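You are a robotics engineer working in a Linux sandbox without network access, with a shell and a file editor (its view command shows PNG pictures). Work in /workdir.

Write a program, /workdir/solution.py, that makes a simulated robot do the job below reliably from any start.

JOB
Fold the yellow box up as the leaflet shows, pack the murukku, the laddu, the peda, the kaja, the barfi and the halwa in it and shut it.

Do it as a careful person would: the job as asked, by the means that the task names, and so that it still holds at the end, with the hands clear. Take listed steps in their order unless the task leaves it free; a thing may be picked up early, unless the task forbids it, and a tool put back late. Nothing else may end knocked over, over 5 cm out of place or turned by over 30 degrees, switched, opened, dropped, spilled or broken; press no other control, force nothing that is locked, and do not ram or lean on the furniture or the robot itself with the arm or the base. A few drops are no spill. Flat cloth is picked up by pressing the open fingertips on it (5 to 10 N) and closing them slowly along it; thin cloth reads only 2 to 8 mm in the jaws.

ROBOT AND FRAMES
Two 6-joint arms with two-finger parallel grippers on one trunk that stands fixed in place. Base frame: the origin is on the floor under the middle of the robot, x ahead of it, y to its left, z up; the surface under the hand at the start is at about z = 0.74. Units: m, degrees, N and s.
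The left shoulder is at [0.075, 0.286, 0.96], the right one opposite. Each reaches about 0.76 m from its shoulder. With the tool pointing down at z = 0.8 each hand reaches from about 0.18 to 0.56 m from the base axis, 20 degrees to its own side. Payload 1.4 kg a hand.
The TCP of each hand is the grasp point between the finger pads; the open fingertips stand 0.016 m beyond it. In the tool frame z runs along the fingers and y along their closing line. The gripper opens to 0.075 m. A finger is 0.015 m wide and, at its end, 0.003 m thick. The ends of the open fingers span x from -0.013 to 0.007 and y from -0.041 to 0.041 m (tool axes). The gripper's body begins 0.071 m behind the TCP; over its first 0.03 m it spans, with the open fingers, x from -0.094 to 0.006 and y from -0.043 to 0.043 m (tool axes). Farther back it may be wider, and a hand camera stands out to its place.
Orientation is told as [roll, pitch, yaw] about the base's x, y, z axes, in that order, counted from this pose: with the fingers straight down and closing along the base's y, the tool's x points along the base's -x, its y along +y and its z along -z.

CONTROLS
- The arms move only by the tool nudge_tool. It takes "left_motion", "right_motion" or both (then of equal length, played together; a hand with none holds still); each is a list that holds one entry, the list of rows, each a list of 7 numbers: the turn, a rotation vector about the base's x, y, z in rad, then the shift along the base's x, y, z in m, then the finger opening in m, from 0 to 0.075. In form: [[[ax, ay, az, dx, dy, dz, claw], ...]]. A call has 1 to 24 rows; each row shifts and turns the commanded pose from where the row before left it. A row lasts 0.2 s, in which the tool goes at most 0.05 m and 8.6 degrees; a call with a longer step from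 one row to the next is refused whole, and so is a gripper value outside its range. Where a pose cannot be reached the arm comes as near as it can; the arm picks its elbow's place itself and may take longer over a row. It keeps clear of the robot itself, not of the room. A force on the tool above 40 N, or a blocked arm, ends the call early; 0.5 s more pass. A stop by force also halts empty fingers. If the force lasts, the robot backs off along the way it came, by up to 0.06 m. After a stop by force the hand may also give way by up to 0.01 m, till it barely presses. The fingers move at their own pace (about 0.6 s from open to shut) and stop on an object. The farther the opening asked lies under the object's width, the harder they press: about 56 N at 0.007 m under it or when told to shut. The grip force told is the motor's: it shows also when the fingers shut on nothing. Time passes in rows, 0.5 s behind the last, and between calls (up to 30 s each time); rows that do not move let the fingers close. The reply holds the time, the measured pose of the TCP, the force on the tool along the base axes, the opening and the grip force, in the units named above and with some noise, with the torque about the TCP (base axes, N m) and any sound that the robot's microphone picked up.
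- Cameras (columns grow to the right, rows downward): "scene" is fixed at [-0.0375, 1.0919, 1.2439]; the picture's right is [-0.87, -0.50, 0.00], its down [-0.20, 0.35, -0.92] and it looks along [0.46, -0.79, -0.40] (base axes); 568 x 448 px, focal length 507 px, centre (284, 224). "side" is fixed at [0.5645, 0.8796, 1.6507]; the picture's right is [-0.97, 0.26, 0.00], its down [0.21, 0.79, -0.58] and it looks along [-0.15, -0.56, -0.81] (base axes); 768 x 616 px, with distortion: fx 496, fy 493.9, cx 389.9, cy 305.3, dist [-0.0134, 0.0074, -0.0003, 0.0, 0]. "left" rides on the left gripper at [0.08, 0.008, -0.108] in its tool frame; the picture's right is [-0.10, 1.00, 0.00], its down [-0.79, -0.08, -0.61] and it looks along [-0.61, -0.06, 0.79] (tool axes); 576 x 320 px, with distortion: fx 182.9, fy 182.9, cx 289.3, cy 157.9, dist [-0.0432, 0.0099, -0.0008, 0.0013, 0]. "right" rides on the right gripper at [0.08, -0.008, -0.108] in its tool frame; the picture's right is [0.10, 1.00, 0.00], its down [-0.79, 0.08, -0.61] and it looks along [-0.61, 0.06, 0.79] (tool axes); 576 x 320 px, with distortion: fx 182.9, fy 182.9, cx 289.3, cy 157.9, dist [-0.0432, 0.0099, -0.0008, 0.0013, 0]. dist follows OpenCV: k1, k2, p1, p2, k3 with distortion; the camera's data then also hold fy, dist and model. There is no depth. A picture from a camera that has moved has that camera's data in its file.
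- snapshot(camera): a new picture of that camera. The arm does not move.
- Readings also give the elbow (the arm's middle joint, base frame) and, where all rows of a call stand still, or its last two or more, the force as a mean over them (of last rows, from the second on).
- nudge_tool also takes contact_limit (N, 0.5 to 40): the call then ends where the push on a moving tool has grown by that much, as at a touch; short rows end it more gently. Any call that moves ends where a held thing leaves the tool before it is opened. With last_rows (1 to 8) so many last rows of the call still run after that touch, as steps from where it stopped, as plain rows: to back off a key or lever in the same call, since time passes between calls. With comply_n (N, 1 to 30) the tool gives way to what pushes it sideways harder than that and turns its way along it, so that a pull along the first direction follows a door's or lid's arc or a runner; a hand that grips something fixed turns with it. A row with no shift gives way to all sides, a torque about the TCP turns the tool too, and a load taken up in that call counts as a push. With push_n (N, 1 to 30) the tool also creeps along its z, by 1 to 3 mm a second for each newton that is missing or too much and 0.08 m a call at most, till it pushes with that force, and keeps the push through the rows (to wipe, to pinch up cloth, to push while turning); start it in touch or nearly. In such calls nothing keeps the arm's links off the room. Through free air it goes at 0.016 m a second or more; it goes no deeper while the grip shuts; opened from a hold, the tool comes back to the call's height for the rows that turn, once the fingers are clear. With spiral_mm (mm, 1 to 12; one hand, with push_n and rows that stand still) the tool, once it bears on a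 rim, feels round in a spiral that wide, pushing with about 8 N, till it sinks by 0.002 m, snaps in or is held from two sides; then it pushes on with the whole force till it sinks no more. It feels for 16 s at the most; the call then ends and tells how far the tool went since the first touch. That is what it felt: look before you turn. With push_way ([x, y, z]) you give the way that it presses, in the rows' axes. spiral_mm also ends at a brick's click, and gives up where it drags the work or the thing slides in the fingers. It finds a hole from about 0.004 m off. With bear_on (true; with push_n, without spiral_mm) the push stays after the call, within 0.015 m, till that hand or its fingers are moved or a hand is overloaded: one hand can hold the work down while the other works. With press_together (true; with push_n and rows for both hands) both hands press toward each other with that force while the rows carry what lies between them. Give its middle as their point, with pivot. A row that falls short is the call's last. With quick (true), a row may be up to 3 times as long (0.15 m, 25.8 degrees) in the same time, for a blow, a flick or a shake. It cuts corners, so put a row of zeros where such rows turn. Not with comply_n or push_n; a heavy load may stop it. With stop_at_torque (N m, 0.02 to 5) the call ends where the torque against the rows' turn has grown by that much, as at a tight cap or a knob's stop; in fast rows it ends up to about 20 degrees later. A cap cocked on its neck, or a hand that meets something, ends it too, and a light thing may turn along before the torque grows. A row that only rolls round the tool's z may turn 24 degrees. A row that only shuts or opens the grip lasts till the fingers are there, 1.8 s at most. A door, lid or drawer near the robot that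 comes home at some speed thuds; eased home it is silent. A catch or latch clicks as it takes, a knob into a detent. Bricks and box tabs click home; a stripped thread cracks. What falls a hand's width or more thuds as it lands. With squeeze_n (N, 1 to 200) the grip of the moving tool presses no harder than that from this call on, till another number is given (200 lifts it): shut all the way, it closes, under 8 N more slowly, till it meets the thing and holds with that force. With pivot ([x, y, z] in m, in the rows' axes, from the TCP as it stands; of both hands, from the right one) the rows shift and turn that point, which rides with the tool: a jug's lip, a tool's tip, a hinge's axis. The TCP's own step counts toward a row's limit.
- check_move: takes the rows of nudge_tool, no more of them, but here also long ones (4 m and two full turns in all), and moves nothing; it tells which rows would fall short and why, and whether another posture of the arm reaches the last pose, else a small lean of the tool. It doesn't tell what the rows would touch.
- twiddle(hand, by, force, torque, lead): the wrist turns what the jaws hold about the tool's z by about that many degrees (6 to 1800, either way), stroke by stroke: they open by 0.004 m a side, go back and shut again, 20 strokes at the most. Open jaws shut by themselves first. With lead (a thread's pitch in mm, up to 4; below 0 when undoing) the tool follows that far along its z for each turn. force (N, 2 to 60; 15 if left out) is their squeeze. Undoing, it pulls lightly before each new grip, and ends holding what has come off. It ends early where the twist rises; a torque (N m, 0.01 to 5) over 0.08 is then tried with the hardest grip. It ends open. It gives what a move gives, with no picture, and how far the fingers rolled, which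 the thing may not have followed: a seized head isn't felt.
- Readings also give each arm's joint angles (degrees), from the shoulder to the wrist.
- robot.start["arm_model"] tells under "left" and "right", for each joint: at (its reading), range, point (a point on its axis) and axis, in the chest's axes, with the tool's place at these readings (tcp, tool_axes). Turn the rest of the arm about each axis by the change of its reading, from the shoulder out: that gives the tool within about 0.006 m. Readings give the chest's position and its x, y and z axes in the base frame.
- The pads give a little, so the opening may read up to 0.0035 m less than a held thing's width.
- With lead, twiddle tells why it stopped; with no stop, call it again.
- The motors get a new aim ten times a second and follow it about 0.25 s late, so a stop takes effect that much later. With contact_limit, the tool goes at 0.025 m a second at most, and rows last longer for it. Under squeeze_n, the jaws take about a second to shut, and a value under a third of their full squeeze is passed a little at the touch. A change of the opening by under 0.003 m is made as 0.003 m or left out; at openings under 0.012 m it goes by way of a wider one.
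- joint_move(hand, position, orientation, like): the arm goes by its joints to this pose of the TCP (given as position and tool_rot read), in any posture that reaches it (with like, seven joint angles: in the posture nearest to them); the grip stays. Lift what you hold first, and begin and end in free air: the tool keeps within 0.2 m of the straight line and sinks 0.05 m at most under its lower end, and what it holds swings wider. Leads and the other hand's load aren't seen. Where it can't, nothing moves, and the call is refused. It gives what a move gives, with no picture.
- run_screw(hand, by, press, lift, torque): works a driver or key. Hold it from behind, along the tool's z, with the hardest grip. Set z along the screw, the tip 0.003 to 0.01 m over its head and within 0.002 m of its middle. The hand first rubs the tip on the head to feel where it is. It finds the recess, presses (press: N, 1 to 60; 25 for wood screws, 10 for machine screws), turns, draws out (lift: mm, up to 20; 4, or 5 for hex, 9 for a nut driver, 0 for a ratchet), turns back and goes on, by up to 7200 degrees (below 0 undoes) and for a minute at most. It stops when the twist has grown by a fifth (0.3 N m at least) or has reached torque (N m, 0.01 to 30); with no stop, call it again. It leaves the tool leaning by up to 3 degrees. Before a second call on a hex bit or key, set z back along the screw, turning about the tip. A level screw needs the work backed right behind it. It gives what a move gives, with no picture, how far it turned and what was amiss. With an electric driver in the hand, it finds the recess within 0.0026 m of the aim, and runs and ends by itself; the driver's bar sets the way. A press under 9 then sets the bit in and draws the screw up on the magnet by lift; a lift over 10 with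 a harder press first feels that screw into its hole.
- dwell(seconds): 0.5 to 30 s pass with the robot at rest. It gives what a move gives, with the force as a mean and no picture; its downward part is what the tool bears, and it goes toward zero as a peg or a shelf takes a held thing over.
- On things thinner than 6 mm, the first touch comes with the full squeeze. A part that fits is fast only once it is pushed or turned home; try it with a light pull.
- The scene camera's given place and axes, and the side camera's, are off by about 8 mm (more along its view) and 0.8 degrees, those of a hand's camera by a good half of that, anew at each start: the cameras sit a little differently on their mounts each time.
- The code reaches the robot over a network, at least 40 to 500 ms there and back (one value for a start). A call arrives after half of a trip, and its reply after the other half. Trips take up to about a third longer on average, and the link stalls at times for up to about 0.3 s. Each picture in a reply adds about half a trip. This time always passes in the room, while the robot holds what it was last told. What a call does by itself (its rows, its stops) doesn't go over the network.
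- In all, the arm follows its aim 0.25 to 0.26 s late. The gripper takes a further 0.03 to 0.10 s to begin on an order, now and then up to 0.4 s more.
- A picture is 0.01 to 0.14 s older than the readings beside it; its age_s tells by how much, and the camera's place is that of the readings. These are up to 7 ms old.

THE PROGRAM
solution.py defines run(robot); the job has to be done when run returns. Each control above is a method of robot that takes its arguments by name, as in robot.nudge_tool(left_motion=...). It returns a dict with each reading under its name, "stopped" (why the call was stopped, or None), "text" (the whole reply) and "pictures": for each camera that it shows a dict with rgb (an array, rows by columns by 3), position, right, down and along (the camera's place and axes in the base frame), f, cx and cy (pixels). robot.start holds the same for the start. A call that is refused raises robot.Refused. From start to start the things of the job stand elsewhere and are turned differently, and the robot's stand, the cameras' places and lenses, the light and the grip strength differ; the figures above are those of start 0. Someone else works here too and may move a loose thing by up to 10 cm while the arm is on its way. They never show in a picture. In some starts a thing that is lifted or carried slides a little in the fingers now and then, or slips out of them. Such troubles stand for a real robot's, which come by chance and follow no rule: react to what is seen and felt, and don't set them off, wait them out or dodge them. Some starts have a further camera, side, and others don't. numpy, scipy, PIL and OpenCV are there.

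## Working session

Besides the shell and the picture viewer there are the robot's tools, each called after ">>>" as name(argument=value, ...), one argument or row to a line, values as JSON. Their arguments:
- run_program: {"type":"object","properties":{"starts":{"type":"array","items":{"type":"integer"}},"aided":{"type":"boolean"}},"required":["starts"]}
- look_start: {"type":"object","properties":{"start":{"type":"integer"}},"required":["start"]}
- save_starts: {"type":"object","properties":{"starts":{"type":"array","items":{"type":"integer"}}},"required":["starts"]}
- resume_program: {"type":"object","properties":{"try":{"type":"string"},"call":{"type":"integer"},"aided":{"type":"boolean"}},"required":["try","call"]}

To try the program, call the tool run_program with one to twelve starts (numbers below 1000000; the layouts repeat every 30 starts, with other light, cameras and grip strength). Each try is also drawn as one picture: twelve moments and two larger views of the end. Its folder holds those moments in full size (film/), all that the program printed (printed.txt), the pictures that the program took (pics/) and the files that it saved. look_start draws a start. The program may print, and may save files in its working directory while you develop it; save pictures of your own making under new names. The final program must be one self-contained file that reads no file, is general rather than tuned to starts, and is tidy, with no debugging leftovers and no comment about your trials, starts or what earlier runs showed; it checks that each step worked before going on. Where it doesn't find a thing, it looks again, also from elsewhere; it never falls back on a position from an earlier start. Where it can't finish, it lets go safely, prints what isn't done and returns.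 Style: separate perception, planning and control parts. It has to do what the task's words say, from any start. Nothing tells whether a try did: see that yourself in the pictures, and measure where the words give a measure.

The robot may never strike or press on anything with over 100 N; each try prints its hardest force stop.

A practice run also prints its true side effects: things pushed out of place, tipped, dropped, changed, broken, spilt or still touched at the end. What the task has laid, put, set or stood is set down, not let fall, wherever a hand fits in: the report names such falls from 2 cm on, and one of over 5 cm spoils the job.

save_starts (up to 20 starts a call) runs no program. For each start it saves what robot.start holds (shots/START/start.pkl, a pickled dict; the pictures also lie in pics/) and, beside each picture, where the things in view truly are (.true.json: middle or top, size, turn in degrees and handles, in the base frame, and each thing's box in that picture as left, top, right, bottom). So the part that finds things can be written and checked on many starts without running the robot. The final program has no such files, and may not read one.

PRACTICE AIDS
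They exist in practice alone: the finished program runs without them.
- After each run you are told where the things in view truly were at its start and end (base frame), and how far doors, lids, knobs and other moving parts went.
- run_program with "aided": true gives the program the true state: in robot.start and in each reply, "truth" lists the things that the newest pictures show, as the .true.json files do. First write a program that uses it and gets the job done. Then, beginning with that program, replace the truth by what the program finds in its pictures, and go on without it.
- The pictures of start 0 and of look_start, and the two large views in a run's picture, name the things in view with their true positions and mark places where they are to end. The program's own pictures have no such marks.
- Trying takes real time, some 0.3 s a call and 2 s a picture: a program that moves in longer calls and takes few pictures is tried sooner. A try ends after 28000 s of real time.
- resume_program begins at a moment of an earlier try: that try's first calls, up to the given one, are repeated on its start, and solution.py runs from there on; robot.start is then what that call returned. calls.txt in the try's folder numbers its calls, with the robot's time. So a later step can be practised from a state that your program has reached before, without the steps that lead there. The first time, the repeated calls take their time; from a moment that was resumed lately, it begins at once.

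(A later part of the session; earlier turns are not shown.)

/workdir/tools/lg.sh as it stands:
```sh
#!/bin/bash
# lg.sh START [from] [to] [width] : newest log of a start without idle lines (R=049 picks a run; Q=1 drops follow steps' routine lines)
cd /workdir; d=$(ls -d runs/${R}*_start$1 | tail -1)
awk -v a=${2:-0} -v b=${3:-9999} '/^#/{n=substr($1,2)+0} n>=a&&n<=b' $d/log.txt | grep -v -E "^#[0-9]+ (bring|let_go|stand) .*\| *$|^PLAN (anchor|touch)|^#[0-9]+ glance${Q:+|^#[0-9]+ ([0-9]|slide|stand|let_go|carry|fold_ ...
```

```bash
cd /workdir; cat src/c_steps.py
```

```text
# A push on a flap: the poses, the way of the push, the force that goes with it besides, and the openings.
Stroke = collections.namedtuple("Stroke", "poses ways forces grips")

FRONT = ("front wall", "wall top", "inner wall")
HOLD, PIN = 15.0, 18.0      # N with which one hand holds the floor down, and against a hard push
SIDE_KEYS = [0, 0, 0, 0, 14, 35, 60, 90, 115, 140]      # the angles of a side at which the hands' room is checked
# Keys of the front wall's way up and over the ears; see front_stroke.
ROLL = [(85, 8, 7, 1, 1, 0, 0, 0), (90, 14, 13, 1, 1.5, 0, 0, 0), (90, 50, 13, 1, 2, 0, 0.04, 0), (88, 78, 13, 0.5, 0, 2, 0.06, 0),
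        (88, 90, 30, 0.5, 0, 2, 0.048, 0), (89, 90, 57, 0, 0, 2, 0.033, 0)]
# Once the wall top is creased it no longer takes the front wall along, so the near finger has to push that upright.
ROLL_CREASED = [(70, 76, 26, 0, 0.5, 0.5, 0.064, 18), (88, 72, 22, -2.5, 0, 1, 0.042, 18), (88, 90, 30, -2, 0, 2, 0.042, 4), ROLL[-1]]
BITE = np.r_[0.064, 0.064, 0.026, np.zeros(7), 0.026, 0.026]                # the openings along the path of a bite
# The tuck flap's way in: the angles of lid and flap, mm from the flap's hinge, the share of the lean, N ahead and N down.
TUCK = np.array([(48, 49, 25, 1.0, 0.0, 0.0), (58, 54, 25, 1.0, 0.0, 0.0), (67, 64, 25, 1.0, 0.0, 1.0), (68, 90, 25, 1.0, 2.5, 1.0),
                 (69, 116, 25, 1.0, 4.5, 1.0), (73, 116, 25, 1.0, 4.0, 4.0), (77, 112, 23, 0.95, 3.0, 5.0),
                 (81, 104, 12, 0.35, 1.5, 5.5), (87, 45, 2, 0.0, 0.0, 6.0), (90, 0, 5, -0.1, 0.0, 7.0)])
SLOTS = np.array([(u, v) for u in (-0.028, 0.042) for v in (-0.054, 0.0, 0.054)])   # places for sweets in the box


def sprung(angle):
    """The angle to which a hinge springs back from a fold."""
    return 0.6 * (angle - 12.0)


def rocking(box, name, along):
    """Shut fingers that stand on the table lift a flat side's edge with one corner and turn the other one, below it, to it."""
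    side = side_of(name)
    axes = box.pose @ leaning(np.array([0.0, 17.0, 17.0]), -side * np.array([1.0, 1.0, 4.0]), -side * np.array([8.0, 8.0, -6.0]))
    return placed(axes, apply(box.frame(name, 0.0), [0.0555, -side * along, -CARD / 2]) + bulge(axes, -Z) * Z)


def side_stroke(box, name, axes, first, last):
    """Shut fingers press against a side's free edge and take it from one angle to another."""
    angles = np.arange(first, last + 0.5)
    flap, depth = box.frame(name, angles), np.interp(first, (4, 17, 45, 60), (0.003, 0.015, 0.015, 0.009))
    points = (apply(flap, [0.0515, 0.0, -CARD / 2]) + (inverse(box.pose) @ axes)[..., 0, 3:] * box.pose[:3, 0]
              - depth * np.where(angles[:, None] < 90, Z, flap[:, :3, 0]))
    inward = np.interp(angles, (10, 25, 50, 80, 100), (13.0, 10.5, 4.0, 2.0, 0.5))
    ways = flap[:, :3, 2] * np.minimum(1.0, (angles - first) / (12 + 0.6 * first))[:, None]
    poses = placed(axes, points + 0.004 * box.frame(name, 0.0)[:3, 0] + bulge(axes, -Z) * Z)
    return Stroke(poses, ways, -inward[:, None] * flap[:, :3, 0], 0.0 * angles)


def ear_angles(box, name, last):
    return np.r_[np.arange(box.angles[name] - 16.0, last - 2.0, 4.0), last]


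def ear_stroke(box, name, axes, angles):
    """Shut fingers sweep an ear round, low down at first."""
    flap = box.frame(name, angles)
    ways, heights = flap[:, :3, 2], np.interp(angles, (5, 100), (0.009, 0.026)) * np.sign(flap[0, 2, 1])
    points = (flap @ shift(np.interp(angles, (40, 90), (0.053, 0.044)), heights, -CARD / 2))[:, :3, 3]
    poses = placed(axes, points - np.maximum(bulge(axes, ways), bulge(axes, ways, 0.022)) * ways * [1, 1, 0])
    return Stroke(poses, ways, 0.0 * ways, 0.0 * angles)


def jam_risk(box, name, poses, angles):
    """An ear jams if the fingers bear on its top edge early on, which tips the side in, or close to its hinge."""
    heights = (poses[..., 2, 3] - TABLE_Z - 0.052) / poses[..., 2, 2]
    corners = apply(inverse(box.frame(name, angles)) @ poses, finger_corners(heights))
    lead, angles = bearing(corners[..., 0], corners[..., 2] + CARD / 2), angles[:, None]
    risks = np.clip(0.5 + lead / 8.0, 0.0, 1.0) * np.maximum(3.4 - norm(corners[..., ::2]) / 0.01, 0.0) * np.interp(angles, (100, 140), (1.0, 0.2))
    return (risks + 3.0 * (lead > -1.0) * (np.abs(angles - 20.0) < 20.0)).max((-2, -1))


def front_stroke(box, axes, keys, depth):
    """The far finger takes the inner wall's free edge along.

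    Each key holds the angles of the front wall, the wall top and the inner wall, the force along the card,
    the shares of the push that go across the card and straight down, the opening and the hand's lean.
    """
    totals = np.array(keys)[:, :3].sum(1)
    angles = np.arange(totals[0], totals[-1] + 0.5)
    *folds, inward, normal, down, grips, lean = (np.interp(angles, totals, column) for column in zip(*keys))
    flap = box.folded(dict(zip(FRONT, folds))).frame("inner wall")
    across, tilt = (inverse(box.pose) @ axes)[..., 1, 3:], box.pose @ turn(-Y, lean)
    axes = tilt @ inverse(box.pose) @ axes
    points = (apply(flap, [0.05, 0.0, -CARD / 2]) + 0.003 * (np.abs(across) > 0.036) * flap[:, :3, 0] + across * box.pose[:3, 1]
              - depth * np.where(angles[:, None] < 90, Z, flap[:, :3, 0])
              - (grips / 2 + np.interp(angles, (170, 190), (0.004, 0.0)))[:, None] * tilt[:, :3, 0])
    return Stroke(placed(axes, points + bulge(axes, -Z) * Z), normal[:, None] * flap[:, :3, 2] - down[:, None] * Z,
                  -inward[:, None] * flap[:, :3, 0], grips)


def front_keys(box):
    """The keys of the front wall's whole way from where it stands."""
    wall, top, inner = (box.angles[name] for name in FRONT)
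    if top > 35.0:
        inner = min(inner, 160.0 - wall - top)
        return [(wall, top, inner, 0, 0, 0, 0, 0), (wall + 5, top + 5, inner, 0, 1, 0, 0, 0)] + ROLL_CREASED
    flat = wall + top + inner < 60.0
    keys = [(wall, top, inner, 7 * flat, 0, 0, 0, 0), (wall + 20, top + 7, inner + 7, 4 * flat, 1, 0, 0, 0)]
    return keys + [key for key in ROLL if sum(key[:3]) > sum(keys[1][:3]) + 5.0 and key[1] > top]


def lid_course(box, totals):
    """How the back wall and the lid share these angles when they are first lifted."""
    lid = np.interp(totals, (30.0, 101.0, 140.0), (7.0, 10.0, 49.0))
    return box.folded({"back wall": totals - lid, "lid": lid})


def lid_stroke(box, axes, side, totals):
    """Shut fingers that reach under a wing take the lid through these angles."""
    lid = lid_course(box, totals).frame("lid")
    poses = placed(axes, apply(lid, [0.085, 0.135 * side, -0.008]) + 0.033 * axes[..., :3, 2])
    return Stroke(poses, lid[:, :3, 2], np.zeros((len(totals), 3)), 0.0 * totals)


def bites(box, name, spots, slants, last):
    """Paths on which wide jaws take a flap of the lid askew, shut on it, twist it and let it go, and their costs."""
    first, rest = box.angles[name], sprung(last)
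    paths, costs, pinches = [], [], pinch_poses([(0.016, t) for t in spots], 180.0 + slants)
    pinches = pinches[pinches[:, 0, 0] + pinches[:, 0, 2] < -0.1]     # the fingers' slanted edges stay off the lid
    ends, askew = np.r_[1.0, np.zeros(10), 1.0], np.r_[np.ones(3), np.zeros(9)]
    for skew in np.unique(np.maximum(np.array([25.0, 35.0, 45.0, 55.0]) - first, 0.0)):
        angles = np.r_[[first + skew] * 3, np.linspace(first + skew, last, 5), (last + rest) / 2, [rest] * 3]
        depth = 0.043 * (np.cos(np.radians(skew)) - 1.0)
        aside = (0.043 * np.sin(np.radians(skew)) + (0.016 + depth) * np.tan(np.radians(skew))) / 2
        paths.append(box.frame(name, angles) @ shift(depth * askew + 0.032 * ends, 0.0, -aside * askew) @ pinches[:, None] @ shift(z=-0.018 * ends))
        costs.append((skew / 70.0) ** 2 + 0.5 * (1.0 + pinches[:, 0, 2]))
    return np.concatenate(paths), np.concatenate(costs)


def wing_stroke(box, side, first, last):
    """Shut fingers press a wing in and go down with the lid, their lean changing from the first to the last.

    They tow the box a little, which pulls the back wall upright. Gives the stroke and the box as it goes.
    """
    wing, inward = ("left" if side > 0 else "right") + " wing", -side * box.pose[:3, 1]
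    totals = np.linspace(box.angles["back wall"] + box.angles["lid"], 160.0, 16)[[0, 0, 0, *range(16)]]
    shares = [(totals[0], box.angles["lid"])] + [key for key in ((95.0, 33.0), (131.0, 41.0), (181.0, 90.0)) if key[0] > totals[0] + 10.0]
    lid = np.interp(totals, *zip(*shares))
    course = box.folded({"back wall": totals - lid, "lid": lid, "left wing": 100.0, "right wing": 100.0})
    drive = (-np.outer(np.interp(totals, (57.0, 95.0, 131.0), (0.0, 1.2, 1.4)), Z)
             - np.outer(np.interp(totals, (57.0, 85.0, 131.0), (0.0, 0.35, 0.1)), box.pose[:3, 0]))
    share = np.r_[0.0, 0.0, 0.5, np.ones(16)]
    axes = box.pose @ leaning(first + (last - first) * np.interp(totals, (57.0, 130.0), (0.0, 1.0)),
                              -side * np.interp(totals, (50.0, 85.0, 130.0), (8.0, 17.0, 22.0)))
    flap = course.frame(wing, box.angles[wing] * (1.0 - share) + 100.0 * share)
    gap = np.interp(totals, (98.0, 124.0), (0.004, -0.0005)) + np.r_[0.018, np.zeros(18)]
    tow = np.interp(totals, (85.0, 150.0), (0.0, 0.014))
    points = (apply(flap, [0.043, -side * 0.105, -CARD / 2]) - np.outer(gap, inward) - np.outer(tow - tow[0], box.pose[:3, 0])
              - 0.019 * np.where(share[:, None] > 0.0, flap[:, :3, 0], course.frame("lid")[:, :3, 2]))
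    return Stroke(placed(axes, points), share[:, None] * inward, drive, 0.0 * share), course


def tuck_stroke(box, ahead, left, yaw, across):
    """The near finger pushes the tuck flap in; then the hand turns upright, so that the far one pushes the lid down."""
    lid, tuck, reach, lean, push, press = TUCK.T
    flap = box.folded({"back wall": 90.0, "lid": lid, "tuck flap": tuck}).frame("tuck flap")
    axes = box.pose @ leaning(ahead * lean, left, yaw)
    points = (flap @ shift(reach / 1000, across, -CARD / 2))[..., :3, 3] - 0.018 * np.sign(yaw)[..., None] * axes[..., :3, 1]
    return Stroke(placed(axes, points), None, np.outer(push, box.pose[:3, 0]) - np.outer(press, Z), np.full(len(lid), 0.036))


def sweet_blocks(sweets, without=()):
    return [Block(pose, np.multiply(SWEETS[name], [-0.45, -0.45, 0.0]), np.multiply(SWEETS[name], [0.45, 0.45, 1.0]))
            for name, pose in sweets.items() if name not in without]


def free_spots(packed):
    """The places in the box that the packed sweets leave free, moved aside where one of them lies in the way."""
    taken = np.reshape([pose[:2, 3] for pose in packed.values()], (-1, 2))
    spots = np.delete(SLOTS, linear_sum_assignment(cdist(taken, SLOTS))[1], 0)
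    for _ in range(30):
        apart = spots[:, None] - np.r_[spots, taken]
        spots = spots + 0.4 * (unit(apart) * np.maximum(0.052 - norm(apart), 0.0)[..., None]).sum(1)
        spots = np.clip(spots, (-0.04, -0.06), (0.046, 0.06))
    return np.c_[spots, np.full(len(spots), CARD)]


def transfers(hand, name, pose, spots, blocks):
    """Options to take a sweet to one of the spots, with the number of the spot for each."""
    length, width, height = SWEETS[name]
    radial, *onward = (bearing(*(point[:2] - hand.arm.points[0, :2])) for point in [pose[:3, 3], *spots])
    own = bearing(*pose[:2, 0])
    heading, ahead, left = grid(radial + np.arange(-60, 61, 20) if name in ROUND else own + np.arange(0, 360, 90),
                                (0, 12, 22, 30, 37, 44, 51), (-30, -20, -10, 0, 10, 20, 30))
    axes = turn(Z, heading) @ leaning(ahead, left)
    depths = np.minimum((height / 2 - 0.003 - bulge(axes, -Z) - (width / 2 + 0.004) * np.abs(axes[:, 2, 1:2])) / -axes[:, 2, 2:3], 0.01)
    grasps = placed(axes, apply(pose, [0.0, 0.0, height / 2]) + depths * axes[:, :3, 2])
    costs = ahead / 150 + np.abs(left) / 15 + 1.5 * (name == "kaja") * (np.abs(wrap(heading - own, 180.0)) > 45.0)
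    takes = Options(hand, shift(z=np.array([0.08, 0.03, 0.0])) @ grasps[:, None], costs, blocks, min(length + 0.026, WIDE), keep=24)
    take, spot, spin = (column.astype(int) for column in grid(range(24), range(len(spots)), range(-60, 61, 20)))
    take, spot, spin = (column[take < len(takes.scores)] for column in (take, spot, spin))
    moves = shift(*spots[spot].T) @ turn(Z, np.array(onward)[spot] - radial + spin) @ shift(*-pose[:3, 3])
    puts = Options(hand, moves[:, None] @ takes.paths[take], np.abs(spin) / 400 - takes.scores[take], blocks, length + 0.01, keep=len(take))
    puts.paths = np.concatenate([takes.paths[take[puts.numbers]], puts.paths], 1)
    return puts, spot[puts.numbers]


def correction(name, planned, found):
    """The small move from a sweet's planned pose to where a close look has found it."""
    if found is not None:
        spin = 0.0 if name in ROUND else wrap(turn_between(planned, found[1])[2], 90.0 if name == "barfi" else 180.0)
        if norm((found[1] - planned)[:3, 3]) < 0.012 and abs(spin) < 25.0:
            return placed(turn(Z, spin / 2) @ planned, found[1][:3, 3]) @ inverse(planned)
    raise Failure(f"the {name} is not where it was")


def first_plan(poses, planning):
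    """The first of these poses of the box for which a plan is found, and that plan."""
    for pose in poses:
        with contextlib.suppress(Failure):
            return pose, planning(pose)
    raise Failure("the hands have no room, wherever the box lies")


class Planner:
    """Chooses the hands and their paths for each step. A plan holds the working hand first, then the helping one."""

    def __init__(self, hands):
        self.hands = hands
        self.pairs = [hands, hands[::-1]]
        self.fixed, self.tray, self.tray_edge = [], [], None

    def furnish(self, tray=None, leaflet=None):
        """Take note of where the tray and the leaflet are."""
        if tray is not None:
            self.tray = [Block(tray, TRAY * [-0.51, -0.51, 0.0], TRAY * [0.51, 0.51, 1.0]), Block(tray, [-0.115, -0.07, 0.0], [0.115, 0.075, 0.04])]
            self.tray_edge = apply(tray, TRAY * [[-0.5, 0.5, 0.0], [0.5, 0.5, 0.0]])[:, 1].max()
        if leaflet is not None:
            self.fixed = [Block(np.eye(4), [leaflet[0] - 0.01, leaflet[1] - 0.005, 0.7], [1.0, 1.2, 1.02])]

    def blocks(self, box=None, without=()):
        return self.fixed + self.tray + (panel_blocks(box, without) if box else [])

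    def places(self, box, x, reluctance):
        """Poses for the box about this far ahead and just clear of the tray, best first. Its own pose is among them."""
        def gaps(poses):
            shape = Box(poses, box.angles if box.angles["left side"] > 60.0 else {})
            balls = np.pad(shape.edges(slice(None, None, 3))[0], ((0, 0), (0, 0), (0, 1)))
            beside = np.where(balls[..., 2] < TABLE_Z + 0.045, balls[..., 1] - self.tray_edge, 1.0)
            return np.min([beside] + [block.gaps(balls) for block in self.fixed], (0, 2))

        ys, rated = np.arange(0.0, 0.4, 0.004), []
        for ahead, yaw in itertools.product((0.0, -0.015, 0.015, -0.03, 0.03), (0.0, -10.0, 10.0)):
            poses = shift(x + ahead, ys, TABLE_Z) @ turn(Z, yaw)
            rated += list(poses[gaps(poses) > 0.026][:13:6])
        rated += [box.pose] * bool(gaps(box.pose[None])[0] > 0.0)
        return sorted(rated, key=lambda pose: abs(pose[0, 3] - x) / 0.015 + abs(pose[1, 3]) / 0.03 + abs(bearing(*pose[:2, 0])) / 7.0
                      - reluctance * (pose is box.pose) + 4.0 * self.hands[0].variety * DICE.random())[:24]

    def views(self, box, targets, wish):
        """Poses from which the cameras see their targets. The wish gives the left hand's lean, yaw and distance."""
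        ahead, left, yaw, distance = grid(*(value + step * np.arange(-2, 3) for value, step in zip(wish, (10, 10, 20))),
                                          wish[3] * np.array([1.0, 1.2, 1.4]))
        costs = ((ahead - wish[0]) ** 2 + (left - wish[1]) ** 2 + (yaw - wish[2]) ** 2 / 4) / 600 + 2.0 * distance / wish[3]
        options = []
        for hand, target in zip(self.hands, targets):
            sight = hand.arm.eye[:3, 3] + np.outer(distance, unit([-0.36, 0.0, 1.0]))
            poses = shift(*target) @ leaning(ahead, hand.side * left, hand.side * yaw) @ shift(*-sight.T)
            options.append(Options(hand, np.stack([poses, shift(z=-0.03) @ poses], 1), costs, self.blocks(box)))
        return {hand: path[0] for hand, path in best_pair([options, options[::-1]], "look").items()}

    def move(self, box, target):
        return self.carry(box, target) if box.braced() else self.slide(box, target)

    def slide(self, box, target):
        """Both hands stand on the flat card and slide it."""
        options = []
        for hand in self.hands:
            spots = [(u, 0.05) for u in (-0.06, -0.02, 0.02, 0.06)]
            if box.angles[hand.name + " side"] < 3.0:
                spots = [(-0.12, 0.075), (-0.04, 0.12), (0.02, 0.12)]
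            poses, costs = press_poses(box.pose, np.array(spots) * [1, hand.side])
            costs += 3.0 * np.abs(apply(inverse(box.pose), poses[:, :3, 3])[:, 0] - 0.02)
            free = Options(hand, poses[:, None], costs, self.blocks(box), keep=500)
            paths = np.concatenate([free.paths, target @ inverse(box.pose) @ free.paths], 1)
            options.append(Options(hand, paths, 1.0 - free.scores, self.blocks()))
        return best_pair([options, options[::-1]], "slide the box")

    def carry(self, box, target):
        """Both hands come in from the sides, take the box between them and go out again at the target."""
        options, move = [], target @ inverse(box.pose)
        ahead, left, yaw = grid((0, 12, 24, 34, 42), (8, 16, 24), (-60, -30, 0, 30, 60))
        for hand in self.hands:
            inward = -hand.side * box.pose[:3, 1]
            axes = box.pose @ leaning(ahead, -hand.side * left, yaw)
            touch = placed(axes, apply(box.pose, [0.0, hand.side * 0.098, 0.036]) - bulge(axes, inward) * inward)
            aside = shift(*(-0.022 * inward)) @ touch
            options.append(Options(hand, np.stack([aside, touch, move @ touch, move @ aside], 1), 1.0 + axes[:, 2, 2], self.blocks()))
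        return best_pair([options], "move the box")

    def with_hold(self, box, stroke, costs, force, touched, spots, swept=()):
        """Options for one hand to make one of the stroke's paths and for the other to hold the floor down on one of the spots."""
        holds, awkward = press_poses(box.pose, spots)
        return [(Options(worker, stroke.poses, costs, self.blocks(box, touched), stroke.grips, force),
                 Options(helper, holds[:, None], awkward, [*self.blocks(box), *swept], force=-HOLD * Z)) for worker, helper in self.pairs]

    def raise_side(self, box, name):
        side, ahead, choices = side_of(name), np.arange(0.0, 31.0, 5.0), []
        for along in (-0.015, -0.05):
            stroke = side_stroke(box, name, (box.pose @ shift(along) @ leaning(ahead, -2.0 * side))[:, None], 0.0, 140.0)
            stroke = Stroke(stroke.poses[:, SIDE_KEYS], *(part[SIDE_KEYS] for part in stroke[1:]))
            stroke.poses[:, 1:4] = rocking(box, name, along)
            stroke.poses[:, 0] = shift(*(0.007 * side * box.pose[:3, 1])) @ stroke.poses[:, 1]
            spots = [(along + offset, -side * 0.025) for offset in (-0.025, 0.0, 0.025)]
            choices += self.with_hold(box, stroke, ahead / 60 - 8.0 * along, 6.0 * stroke.ways + stroke.forces, (name,), spots)
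        return best_pair(choices, "raise the " + name)

    def fold_ear(self, box, name, last):
        """The fingers lean outward and turn along with the ear by some share of its angle."""
        side, angles = side_of(name), ear_angles(box, name, last)
        ahead, left, yaw, share = (column[:, None] for column in grid((0, 12, 24, 34), range(6, 31, 6), range(-150, 151, 25), (0.0, 0.3, 0.6)))
        axes = box.pose @ leaning(ahead, -side * left, yaw - share * box.frame(name)[2, 1] * np.clip(angles - 60.0, -60.0, 60.0))
        stroke = ear_stroke(box, name, axes, angles)
        costs = 3.0 * (1.0 + axes[:, 0, 2, 2]) + jam_risk(box, name, stroke.poses, angles)
        spots = [(u, -side * v) for u in (-0.06, -0.02, 0.02, 0.06) for v in (0.02, 0.05)]
        return best_pair(self.with_hold(box, stroke, costs, 2.0 * stroke.ways, (name, Box.PARENT[name]), spots), "fold the " + name)

    def tip_over(self, box):
        """One hand takes the box by a front ear and tips it over the front wall's hinge."""
        hinge, options = box.frame("front wall", 0.0), []
        moves = hinge @ turn(Y, np.linspace(0.0, 50.0, 11)) @ inverse(hinge)
        pinches = np.concatenate([box.frame(hand.name + " front ear") @ pinch_poses(
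            [(r, -hand.side * 0.017) for r in (0.03, 0.044)], hand.side * 90 + np.arange(-45, 46, 15)) for hand in self.hands])
        for hand in self.hands:
            free = Options(hand, pinches[:, None] @ shift(z=np.array([0.0, -0.06])), np.zeros(len(pinches)), self.blocks(box), 0.034)
            costs = 0.5 * (3.0 + free.paths[:, 0, 2, 2]) - free.scores
            options.append(Options(hand, moves @ free.paths[:, :1], costs, self.blocks(), force=-6.0 * Z))
        return best_one(options, "tip the box")

    def roll_front(self, box):
        left, yaw, across = grid((-8, -4, 0, 4, 8), (-90, 90), (-0.054, -0.024, 0.0, 0.024, 0.054))
        axes = (box.pose @ shift(y=across) @ leaning(2.0, left, yaw))[:, None]
        stroke = front_stroke(box, axes, [(0,) * 8] + ROLL, 0.0)
        stroke.poses[:, 0, :3, 3] -= 0.012 * box.pose[:3, 0]
        stroke.poses[:, 200:, 2, 3] += 0.012
        spots = [(u, v) for u in (0.005, 0.035) for v in (-0.065, -0.045, -0.025, 0.025, 0.045, 0.065)]
        swept = [panel_block(box.folded({"front wall": 90.0, "wall top": top}), "inner wall") for top in range(-15, 106, 20)]
        return best_pair(self.with_hold(box, stroke, np.abs(left) / 12 + np.abs(across), 3.5 * stroke.ways + stroke.forces,
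                                        FRONT + ("left front ear", "right front ear"), spots, swept), "roll the front wall")

    def lift_lid(self, box, target):
        """One hand draws the box to the target by its front wall and tilts it; the other reaches under a wing."""
        moved, choices = box.at(target), []
        ahead, left, yaw = grid((0, 8, 16, 24, 32), (45, 55, 65, 75), (-20, 0, 20))
        totals = np.r_[23.0, np.linspace(23.0, 130.0, 9)]
        held = lid_course(box.at(np.array([box.pose, target, tilted(target, 17.0)])), np.array([7.0, 130.0, 7.0]))
        pinches = box.frame("front wall", 90.0) @ shift(z=0.0034) @ pinch_poses(
            [(0.027, t) for t in np.linspace(-0.072, 0.072, 9)], 180.0 + np.arange(-50, 51, 10))
        for worker, helper in self.pairs:
            axes = target @ leaning(0.0, -worker.side * left) @ turn(-Y, ahead) @ turn(Z, yaw)
            stroke = lid_stroke(moved, axes[:, None], worker.side, totals)
            stroke.poses[:, 0] = stroke.poses[:, 0] @ shift(z=-0.06)
            blocks = self.blocks(lid_course(moved, np.maximum(totals, 31.0)), (worker.name + " wing", "lid"))
            choices.append((Options(worker, stroke.poses, (ahead + 75 - left) / 70, blocks, 0.0, 2.0 * stroke.ways),
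                            Options(helper, held.pose @ inverse(box.pose) @ pinches[:, None], 0.5 * (1.0 + pinches[:, 2, 2]),
                                    self.blocks(held, FRONT + ("left front ear", "right front ear")), 0.04)))
        return best_pair(choices, "lift the lid")

    def crease_wings(self, box):
        """Both wings are bitten at once, so that neither hand turns the box."""
        options = []
        for hand in self.hands:
            name = hand.name + " wing"
            paths, costs = bites(box, name, -hand.side * np.array([0.08, 0.1, 0.12]), -hand.side * np.arange(-40, 51, 10), 108.0)
            options.append(Options(hand, paths, costs, self.blocks(box, (name, "lid")), BITE))
        return best_pair([options], "crease the wings")

    def crease_tuck(self, box):
        """One hand bites the tuck flap while the other holds the front wall."""
        paths, costs = bites(box, "tuck flap", (-0.04, 0.0, 0.04), np.arange(-60, 61, 15), 122.0)
        pinches = box.frame("front wall", 90.0) @ shift(z=0.0034) @ pinch_poses(
            [(0.027, t) for t in np.linspace(-0.072, 0.072, 9)], 180.0 + np.arange(-50, 51, 10))
        return best_pair([(Options(worker, paths, costs, self.blocks(box, ("tuck flap", "lid")), BITE),
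                           Options(helper, pinches[:, None] @ shift(z=np.array([-0.05, 0.0])), 0.5 * (1.0 + pinches[:, 2, 2]),
                                   self.blocks(box, FRONT + ("left front ear", "right front ear")), 0.04))
                          for worker, helper in self.pairs], "crease the tuck flap")

    def pack(self, box, loose, packed):
        """Share the free spots out among the loose sweets and give the plan for the first of them."""
        waiting, sweets = [name for name in SWEETS if name in loose], loose | {name: box.pose @ pose for name, pose in packed.items()}
        spots = apply(box.pose, free_spots(packed))
        scores, plans = np.full((len(waiting), len(spots)), -100.0), {}
        for (k, name), hand in itertools.product(enumerate(waiting), self.hands):
            options, numbers = transfers(hand, name, sweets[name], spots, self.fixed + panel_blocks(box) + sweet_blocks(sweets, waiting[:k + 1]))
            for spot, best in zip(*np.unique(numbers, return_index=True)):
                if options.scores[best] > scores[k, spot]:
                    scores[k, spot], plans[k, spot] = options.scores[best], {hand: options.paths[best]}
        spot = linear_sum_assignment(scores, maximize=True)[1][0]
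        note('pack', waiting[0], spot, scores[linear_sum_assignment(scores, maximize=True)])  # DEV
        if (0, spot) not in plans:
            raise Failure("no hand has room to pack the " + waiting[0])
        return plans[0, spot]

    def lower_lid(self, box):
        first, last = grid((12, 20, 28, 36), (4, 12, 20))
        options = []
        for hand in self.hands:
            stroke, course = wing_stroke(box, hand.side, first[:, None], last[:, None])
            blocks = self.blocks(course, (hand.name + " wing", hand.name + " side", "lid"))
            options.append(Options(hand, stroke.poses, 1.0 + stroke.poses[:, :, 2, 2].mean(1), blocks, 0.0, stroke.forces + 6.0 * stroke.ways))
        return best_pair([options], "lower the lid")

    def tuck_in(self, box):
        """One hand stands behind the box as a stop while the other tucks the flap in."""
        ahead, left, yaw, across = (column[:, None] for column in grid((25, 32), (-12, 0, 12), (-90, 90), (-0.04, 0.0, 0.04)))
        stroke = tuck_stroke(box, ahead, left, yaw, across)
        costs = (np.abs(left) / 60 + 3.0 * np.abs(across) + (32 - ahead) / 70)[:, 0]
        back = box.pose[:3, 0]
        axes = box.pose @ leaning(*grid((0, 8, 16), (-25, -12, 0, 12, 25), (-60, -30, 0, 30, 60)))
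        stops = placed(axes, apply(box.pose, [0.089, 0.0, 0.03]) + np.maximum(bulge(axes, -back), bulge(axes, -back, 0.024)) * back)
        stops = np.stack([shift(*(0.012 * back)) @ stops, stops], 1)
        return best_pair([(Options(worker, stroke.poses, costs, self.blocks(), stroke.grips, stroke.forces),
                           Options(helper, stops, 1.0 + axes[:, 2, 2], self.blocks())) for worker, helper in self.pairs], "tuck the flap in")

    def press_lid(self, box):
        """Both hands press on the shut lid's front corners, where the flap and the wings stiffen it."""
        options = []
        for hand in self.hands:
            poses, costs = press_poses(box.pose @ shift(z=0.05), [(-0.062, 0.06 * hand.side), (-0.05, 0.075 * hand.side)])
            options.append(Options(hand, poses[:, None], costs, self.blocks(), force=-7.0 * Z))
        return best_pair([options], "press the lid")
```

```bash
cd /workdir; R=070 tools/lg.sh 20 255 335 190 | grep -v "bring\|glance"
```

```text
#259 hold_down r -20,-50,5 e -1,-3,0 F 0,-1,14
#260 6/53 t1.5 l 120,142,6 e 5,-6,2 F -4,1,1 | lbe=-9 ls=81
#261 14/53 t0.5 l 138,115,11 e 3,-1,1 F -4,0,0 | lbe=-2
#262 19/53 t0.5 l 139,92,18 e 0,-1,-2 F 5,1,-2 | lbe=19
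#263 24/53 t0.5 l 128,70,24 e -1,0,-3 F 4,1,-1 | lbe=42
#264 31/53 t0.5 l 107,59,30 e 0,1,-3 F 3,1,-1 | lbe=70 ls=85
#265 38/53 t0.5 l 84,56,34 e 0,1,-3 F 4,0,-2 | lbe=101 ls=83
#266 45/53 t0.5 l 61,63,33 e 1,2,-2 F 3,-1,-1 | lbe=132
#267 53/53 t0.5 l 44,79,30 e 4,2,-1 F 4,-2,-1 | lbe=160 ls=81
#268 fold_ear l 101,58,97 e 1,0,-2 F -1,-1,-1 | lbe=84
#273 LOOK 334/395 370,252,0 e 0,0,0 ls=79(-2) lbe=84(+0)
#273 DONE fold the left back ear t=521 real=638 cpu=44
PLAN tip the box l 26 -0.22
PLAN move the box l0:0.99 r21:0.94 gap 95
PLAN move the box l0:0.99 r21:0.94 gap 95
#278 carry l 75,101,36 e 3,0,2 F -2,2,1 r 75,-108,36 e -4,1,3 F -4,-5,0 | 445,242,-3 ls=92 rs=92
#279 carry l 75,123,86 e 0,1,-1 F -1,0,-1 r 75,-130,86 e 1,1,1 F 1,0,-1
#283 LOOK 401/421 444,242,-3 e 0,1,0 ls=91(-1) rs=92(-0)
PLAN tip the box l 11 0.39
PLAN move the box l0:0.99 r31:0.90 gap 93
PLAN move the box l0:0.99 r31:0.90 gap 93
#288 carry l 11,112,36 e 4,0,1 F -2,3,-1 r 21,-98,36 e -2,2,6 F -3,-7,1 | 462,244,-2
#289 carry l 9,134,86 e 1,0,0 F 0,0,-1 r 22,-120,86 e -1,2,2 F 1,1,-2
#293 LOOK 397/424 461,244,-2 e 1,1,0 ls=91(-1) rs=92(-0)
PLAN tip the box l 8 0.43
#298 tip_over l -94,-52,17 e -7,0,-4 F 0,1,6 g2 | 432,242,-4 t47 fw=47 lfe=87 ls=90 rfe=90
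#299 tip_over l -79,-35,75 e 1,0,0 F 0,-1,-1 g34 | 463,245,-3 fw=20 iw=1 lfe=85 rfe=93 wt=1
#303 LOOK 411/440 462,244,-3 e 1,0,1 fw=21(+1) ls=89(-1) lfe=84(-1) rs=92(-0) rfe=93(+0)
PLAN move the box l0:0.99 r21:0.94 gap 113
#308 carry l 0,105,36 e -3,4,-1 F 1,6,0 r 0,-104,36 e 4,0,7 F 0,-5,-1 | 464,240,-2 fw=18 ls=91
#309 carry l 0,127,86 e 1,2,0 F 0,0,-2 r 0,-126,86 e -1,1,1 F 0,0,-1 | lfe=86
#313 LOOK 399/432 463,241,-2 e 0,1,0 ls=90(-1) rs=92(-0)
PLAN roll the front wall l28:0.98 r1142:0.53 gap 35
#319 hold_down r 5,-25,8 e 1,-2,1 F -1,0,13 | rs=90
#320 roll_front l -193,24,19 e 6,7,0 F -7,2,1 r 5,-25,8 e -1,-4,-1 F 2,-1,8 | 469,236,-5 fw=19
#321 11/217 t2.0 l -187,24,35 e 8,7,0 F -5,1,-0 | fw=27 wt=2
#322 25/217 t1.4 l -175,24,52 e 8,7,-1 F -2,1,0 | fw=35 iw=3 wt=4
#323 38/217 t0.8 l -161,24,67 e 5,7,-2 F -3,0,-2 | fw=43 iw=5 wt=6
#324 49/217 t0.4 l -144,24,78 e -4,6,-4 F -3,0,-2 | fw=47 iw=6 lfe=87
#325 55/217 t1.1 l -134,24,84 e -6,5,-4 F -4,1,0 | fw=52 wt=7
#326 60/217 t2.0 l -126,24,87 e -3,5,0 F -4,0,3 | fw=58 iw=7 wt=8
#327 68/217 t2.3 l -111,24,91 e -1,4,2 F -4,1,2 | fw=67 lfe=88
#328 78/217 t2.3 l -95,24,93 e 4,3,2 F -4,1,1 | fw=79 lfe=89
#329 96/217 t1.9 l -77,24,91 e 1,3,0 F -4,0,2 | fw=89 iw=6 lfe=90 wt=7
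#330 130/217 t1.8 l -75,24,76 e -12,3,2 F -2,0,7 g36 | 470,237,-5 fw=91 iw=12 lfe=92 wt=19
#331 154/217 t1.7 l -79,24,60 e -10,3,10 F -3,3,15 g56 | 471,237,-6 iw=11 lfe=93 rfe=94 wt=40
#332 165/217 t2.6 l -78,24,53 e -12,3,18 F -6,2,21 g58 | iw=9 wt=42
#333 166/217 t4.5 l -77,24,52 e -13,3,18 F -5,2,23 g58 | iw=7 wt=43
#334 166/217 t6.5 l -77,24,52 e -13,2,16 F -5,3,27 g58 | iw=6 wt=44
#335 170/217 t8.0 l -76,24,50 e -13,2,18 F -7,3,29 g55 | fw=90 iw=5 lfe=90 wt=45
```

```bash
cd /workdir; R=070 tools/lg.sh 20 336 495 170 | grep -v "bring\|glance" | head -90
```

```text
#336 171/217 t8.0 l -76,24,49 e -14,2,18 F -9,2,30 g54 | iw=4 rs=89 wt=46
#337 roll_front l -76,24,130 e -2,3,-2 F 0,0,-1 g55 r 5,-25,8 e 0,-4,-1 F -2,-2,14 | fw=51 iw=1 lfe=87 wt=24
#338 let_go r 5,-25,68 e 1,-1,0 F 0,0,-1 | ls=89
#342 LOOK 498/553 470,237,-6 e 0,1,1 fw=49(-2) wt=34(+10) iw=-5(-6) lbe=84(+1) rbe=90
PLAN move the box l1:0.98 r31:0.90 gap 128
#347 carry l 0,104,36 e -4,1,-1 F 3,6,0 r 0,-105,36 e 2,1,11 F -1,-6,-1 | 470,233,-5 t1 lfe=89 ls=92 rs=92
#348 carry l 0,126,86 e 1,0,-2 F -1,-1,-1 r 0,-127,86 e -2,2,1 F 1,0,-1 | 470,234,-6
#352 LOOK 411/515 469,235,-5 e 0,2,1 ls=91(-1) rs=92(-0)
PLAN roll the front wall l28:0.86 r1142:0.58 gap 35
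PLAN move the box l2:0.94 r21:0.93 gap 146
PLAN move the box l18:0.97 r21:0.89 gap 111
#357 carry l -35,119,36 e -7,-7,-3 F 2,3,-1 r -15,-89,36 e 4,4,8 F -3,-6,0 | 443,250,1
#358 carry l -37,141,86 e 0,-1,-1 F 0,0,-3 r -13,-111,86 e -1,2,3 F -1,1,-1 | 444,251,0
#362 LOOK 466/519 444,251,0 e 1,1,1 ls=91(-1) rs=92(-0)
PLAN roll the front wall l28:0.77 r1142:0.50 gap 35
#368 hold_down r 5,-25,8 e -1,1,0 F 0,1,11
#369 roll_front l -140,24,79 e 1,2,1 F -2,0,-1 r 5,-25,8 e -1,1,-1 F 1,1,12 | rbe=90
#370 11/162 t2.0 l -125,24,84 e 2,2,2 F -2,1,0 | fw=59
#371 26/162 t1.6 l -107,24,88 e 5,2,2 F -3,1,0 | fw=69 iw=2 wt=26
#372 52/162 t1.0 l -87,24,86 e 0,3,2 F -3,0,1 g16 | fw=83 wt=29
#373 75/162 t1.2 l -77,24,76 e -5,3,1 F -4,-1,3 g37 | fw=90 iw=7 lfe=90 wt=41
#374 91/162 t1.8 l -78,24,66 e -9,3,10 F -3,2,15 g49 | 445,251,0 iw=8 wt=44
#375 91/162 t4.0 l -78,24,66 e -9,2,10 F -5,2,19 g49
#376 91/162 t6.3 l -78,24,66 e -9,2,10 F -5,3,21 g49
#377 91/162 t8.0 l -78,24,66 e -9,2,10 F -6,2,25 g49 | iw=7 wt=45
#378 91/162 t8.0 l -78,24,66 e -9,2,10 F -4,0,25 g49
#379 roll_front l -78,24,130 e 0,1,-1 F 0,0,-1 g50 r 5,-25,8 e -1,1,0 F -1,0,11 | fw=52 iw=1 lfe=89 wt=24
#384 LOOK 471/525 444,251,0 e 0,1,1 fw=50(-2) wt=28(+4) iw=-1(-2) lbe=85(+1) rbe=87
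PLAN roll the front wall l27:0.75 r1159:0.44 gap 25
#390 stand r 35,-45,7 e -2,-5,0 F -3,-3,9 | fw=51 rs=79
#391 hold_down r 35,-45,7 e -1,-4,0 F 1,0,12
#392 roll_front l -138,0,80 e -1,-1,0 F -2,0,0 r 35,-45,7 e -1,-4,0 F 0,0,14
#393 11/159 t2.0 l -122,0,85 e 1,-1,1 F -3,0,1 | fw=59 wt=25
#394 25/159 t1.8 l -106,0,88 e 4,-1,2 F -2,0,0 | fw=68 iw=2 wt=27
#395 48/159 t1.4 l -88,0,86 e 0,0,1 F -2,-1,1 g14 | fw=82 iw=3 wt=29
#396 72/159 t1.4 l -77,0,76 e -4,1,1 F -3,0,4 g36 | fw=90 iw=7 lfe=90 rfe=96 wt=41
#397 90/159 t1.9 l -78,0,65 e -4,1,6 F -1,0,8 g51 | 446,251,0 fw=91 iw=21 lfe=92 rfe=97 rs=80 wt=43
#398 104/159 t2.5 l -79,0,55 e -3,2,3 F -1,0,8 g59 | iw=50 lfe=94 rfe=96 rs=81 wt=39
#399 122/159 t2.9 l -75,0,44 e -4,1,9 F -4,0,12 g52 | iw=68 lfe=108 rfe=95 rs=82 wt=35
#400 130/159 t4.2 l -75,0,39 e -1,1,5 F -1,-1,10 g49 | iw=83 lfe=99 rfe=93 rs=83 wt=36
#401 150/159 t4.9 l -76,0,29 e 9,1,3 F 0,0,8 g38 | fw=90 iw=92 lfe=90 rfe=92 rs=84 wt=37
#403 STOP 159/159 t5.4 stopped in row 4 (left hand): the held thing left the tool; the commanded pose is now the measured one | fw=89 iw=101 rfe=90 rs=85 wt=40
#404 push_on l -77,0,25 e 6,2,-4 F 0,-2,4 g32 r 35,-45,7 e -1,3,2 F -2,0,11 | iw=106 rfe=89 rs=86 wt=41
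#405 pinch_home l -81,0,11 e 1,2,1 F 2,1,2 g11 | 447,251,0 fw=91 iw=124 rfe=90 rs=87 wt=52
#406 pinch_home l -81,0,11 e -5,0,0 F 5,0,2 g11 | 441,252,2 t1 bw=-2 fw=90 iw=122 rs=88 wt=55
#407 pinch_home l -83,0,11 e -4,-1,0 F -1,-1,0 g8 | 439,252,2 bw=0 iw=118 wt=61
#408 pinch_home l -83,0,11 e 1,1,4 F -6,2,4 g9 | 445,252,0 t1 bw=1 iw=116 wt=64
#409 pinch_home l -81,0,11 e -10,1,0 F 3,0,4 g13 | 436,257,4 t2 bw=-2 iw=120 wt=55
#410 pinch_home l -83,0,11 e -5,0,0 F -2,-1,0 g8 | 439,253,2 bw=0 iw=113 wt=67
#411 pinch_home l -83,0,11 e 1,1,4 F -5,2,4 g9 | 446,253,0 t1 bw=1 iw=110 wt=70
#412 roll_front l -83,0,81 e 0,3,-2 F 0,0,-1 g60 r 35,-45,7 e -2,7,3 F -2,1,13 | 446,253,0 bw=0 fw=52 iw=70 lfe=88 rfe=88 rs=87 wt=38
#413 let_go r 35,-45,67 e -7,-2,-7 F -1,0,-1 | rs=86
#420 LOOK 432/459 445,252,0 e 1,0,0 fw=50(-2) wt=56(+18) iw=51(-19) lbe=84(+1) rbe=88
PLAN move the box l17:0.94 r29:0.82 gap 123
#425 carry l 0,102,36 e -4,-2,-3 F 2,5,-1 r 0,-105,36 e 4,3,9 F -1,-6,0 | 445,252,0 t1 lfe=89 rfe=89 rs=92
#426 carry l 0,124,86 e 0,0,0 F 0,0,-1 r 0,-127,86 e -1,2,-1 F -1,1,-2 | 444,252,0
#430 LOOK 429/455 442,252,0 e 0,1,1 ls=91(-1) rs=92(-0)
PLAN roll the front wall l27:0.83 r1159:0.09 gap 25
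PLAN move the box l0:0.92 r38:0.84 gap 74
PLAN move the box l0:0.98 r38:0.82 gap 74
#435 carry l 3,101,36 e -1,4,2 F -3,4,0 r 2,-108,36 e 1,2,5 F 3,-1,0 | 448,246,0
#436 carry l 3,123,86 e 2,-1,1 F 1,0,-1 r 2,-130,86 e -2,1,0 F 0,0,-1 | 448,245,0
#440 LOOK 427/448 446,246,0 e 0,1,1 ls=91(-1) rs=91(-1)
PLAN roll the front wall l27:0.78 r1159:0.36 gap 24
#445 stand r 35,-45,7 e 0,0,2 F -2,-1,10 | rs=83
#446 hold_down r 35,-45,7 e 1,-5,1 F -3,-2,13 | rs=79
#447 roll_front l -91,0,61 e 1,-2,1 F -2,0,0 r 35,-45,7 e 1,-5,0 F -2,-2,13 | rs=78
#448 13/79 t2.0 l -95,0,55 e 0,-1,1 F 1,0,2 g42 | fw=58 rfe=94
#449 18/79 t2.0 l -89,0,50 e -2,-1,1 F 0,0,2 g56 | fw=66 iw=69 rfe=105 rs=79
#450 23/79 t2.4 l -74,0,50 e -1,-1,2 F -4,1,4 g46 | fw=76 iw=68 rfe=114 rs=80 wt=35
#451 46/79 t2.4 l -71,0,39 e 9,-1,9 F -4,0,7 g43 | 450,244,-1 fw=90 lfe=90 rfe=136 rs=89 wt=33
#452 61/79 t3.4 l -73,0,32 e 12,-2,15 F -5,2,16 g42 | fw=92 iw=72 lfe=129 rfe=139 rs=92 wt=30
#453 62/79 t5.3 l -73,0,32 e 12,-3,16 F -5,2,20 g42 | fw=91 iw=73 lfe=113 rfe=138
#454 62/79 t7.3 l -73,0,32 e 11,-2,16 F -2,1,24 g42 | 450,243,-1 iw=75 lfe=111 rfe=137 wt=28
#455 62/79 t8.0 l -73,0,32 e 11,-3,15 F -3,1,26 g41 | iw=76 lfe=108 rfe=136 wt=27
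#456 62/79 t8.0 l -73,0,32 e 11,-2,15 F -3,1,25 g41 | lfe=104
#457 roll_front l -73,0,130 e 1,-2,2 F 0,0,-2 g39 r 35,-45,7 e 3,5,3 F 1,2,14 | 450,244,-1 fw=53 iw=70 lbe=83 rfe=94 wt=35
#458 let_go r 35,-45,67 e -3,2,-2 F 0,0,-1 | lfe=88
#462 LOOK 385/431 448,243,-1 e 0,0,1 fw=51(-2) wt=55(+20) iw=50(-20) lbe=83(-1) rbe=90
PLAN roll the front wall l28:0.74 r1142:0.26 gap 35
PLAN move the box l0:0.99 r26:0.80 gap 126
PLAN move the box l3:0.95 r47:0.81 gap 114
#467 carry l -5,105,36 e 0,-5,-2 F 3,4,0 r -2,-102,36 e 3,3,6 F 2,-1,0 | 449,243,0 fw=52 lfe=89 ls=92
#468 carry l -5,127,86 e 1,0,0 F 1,0,-2 r -2,-124,86 e -2,2,-1 F -1,0,-1
#471 LOOK 429/461 446,243,0 e -1,1,0 ls=91(-1) rs=91(-1)
PLAN roll the front wall l27:0.68 r1142:0.43 gap 20
#475 stand r 5,-25,8 e -1,0,-1 F -1,0,6 | rs=91
#476 hold_down r 5,-25,8 e -1,1,0 F 0,0,11
#477 roll_front l -91,0,63 e 0,-1,1 F -1,-1,1 r 5,-25,8 e -1,2,0 F 0,0,11
#478 13/81 t2.0 l -92,0,58 e -4,0,-4 F 1,1,0 g29 | fw=51 iw=77 wt=40
```

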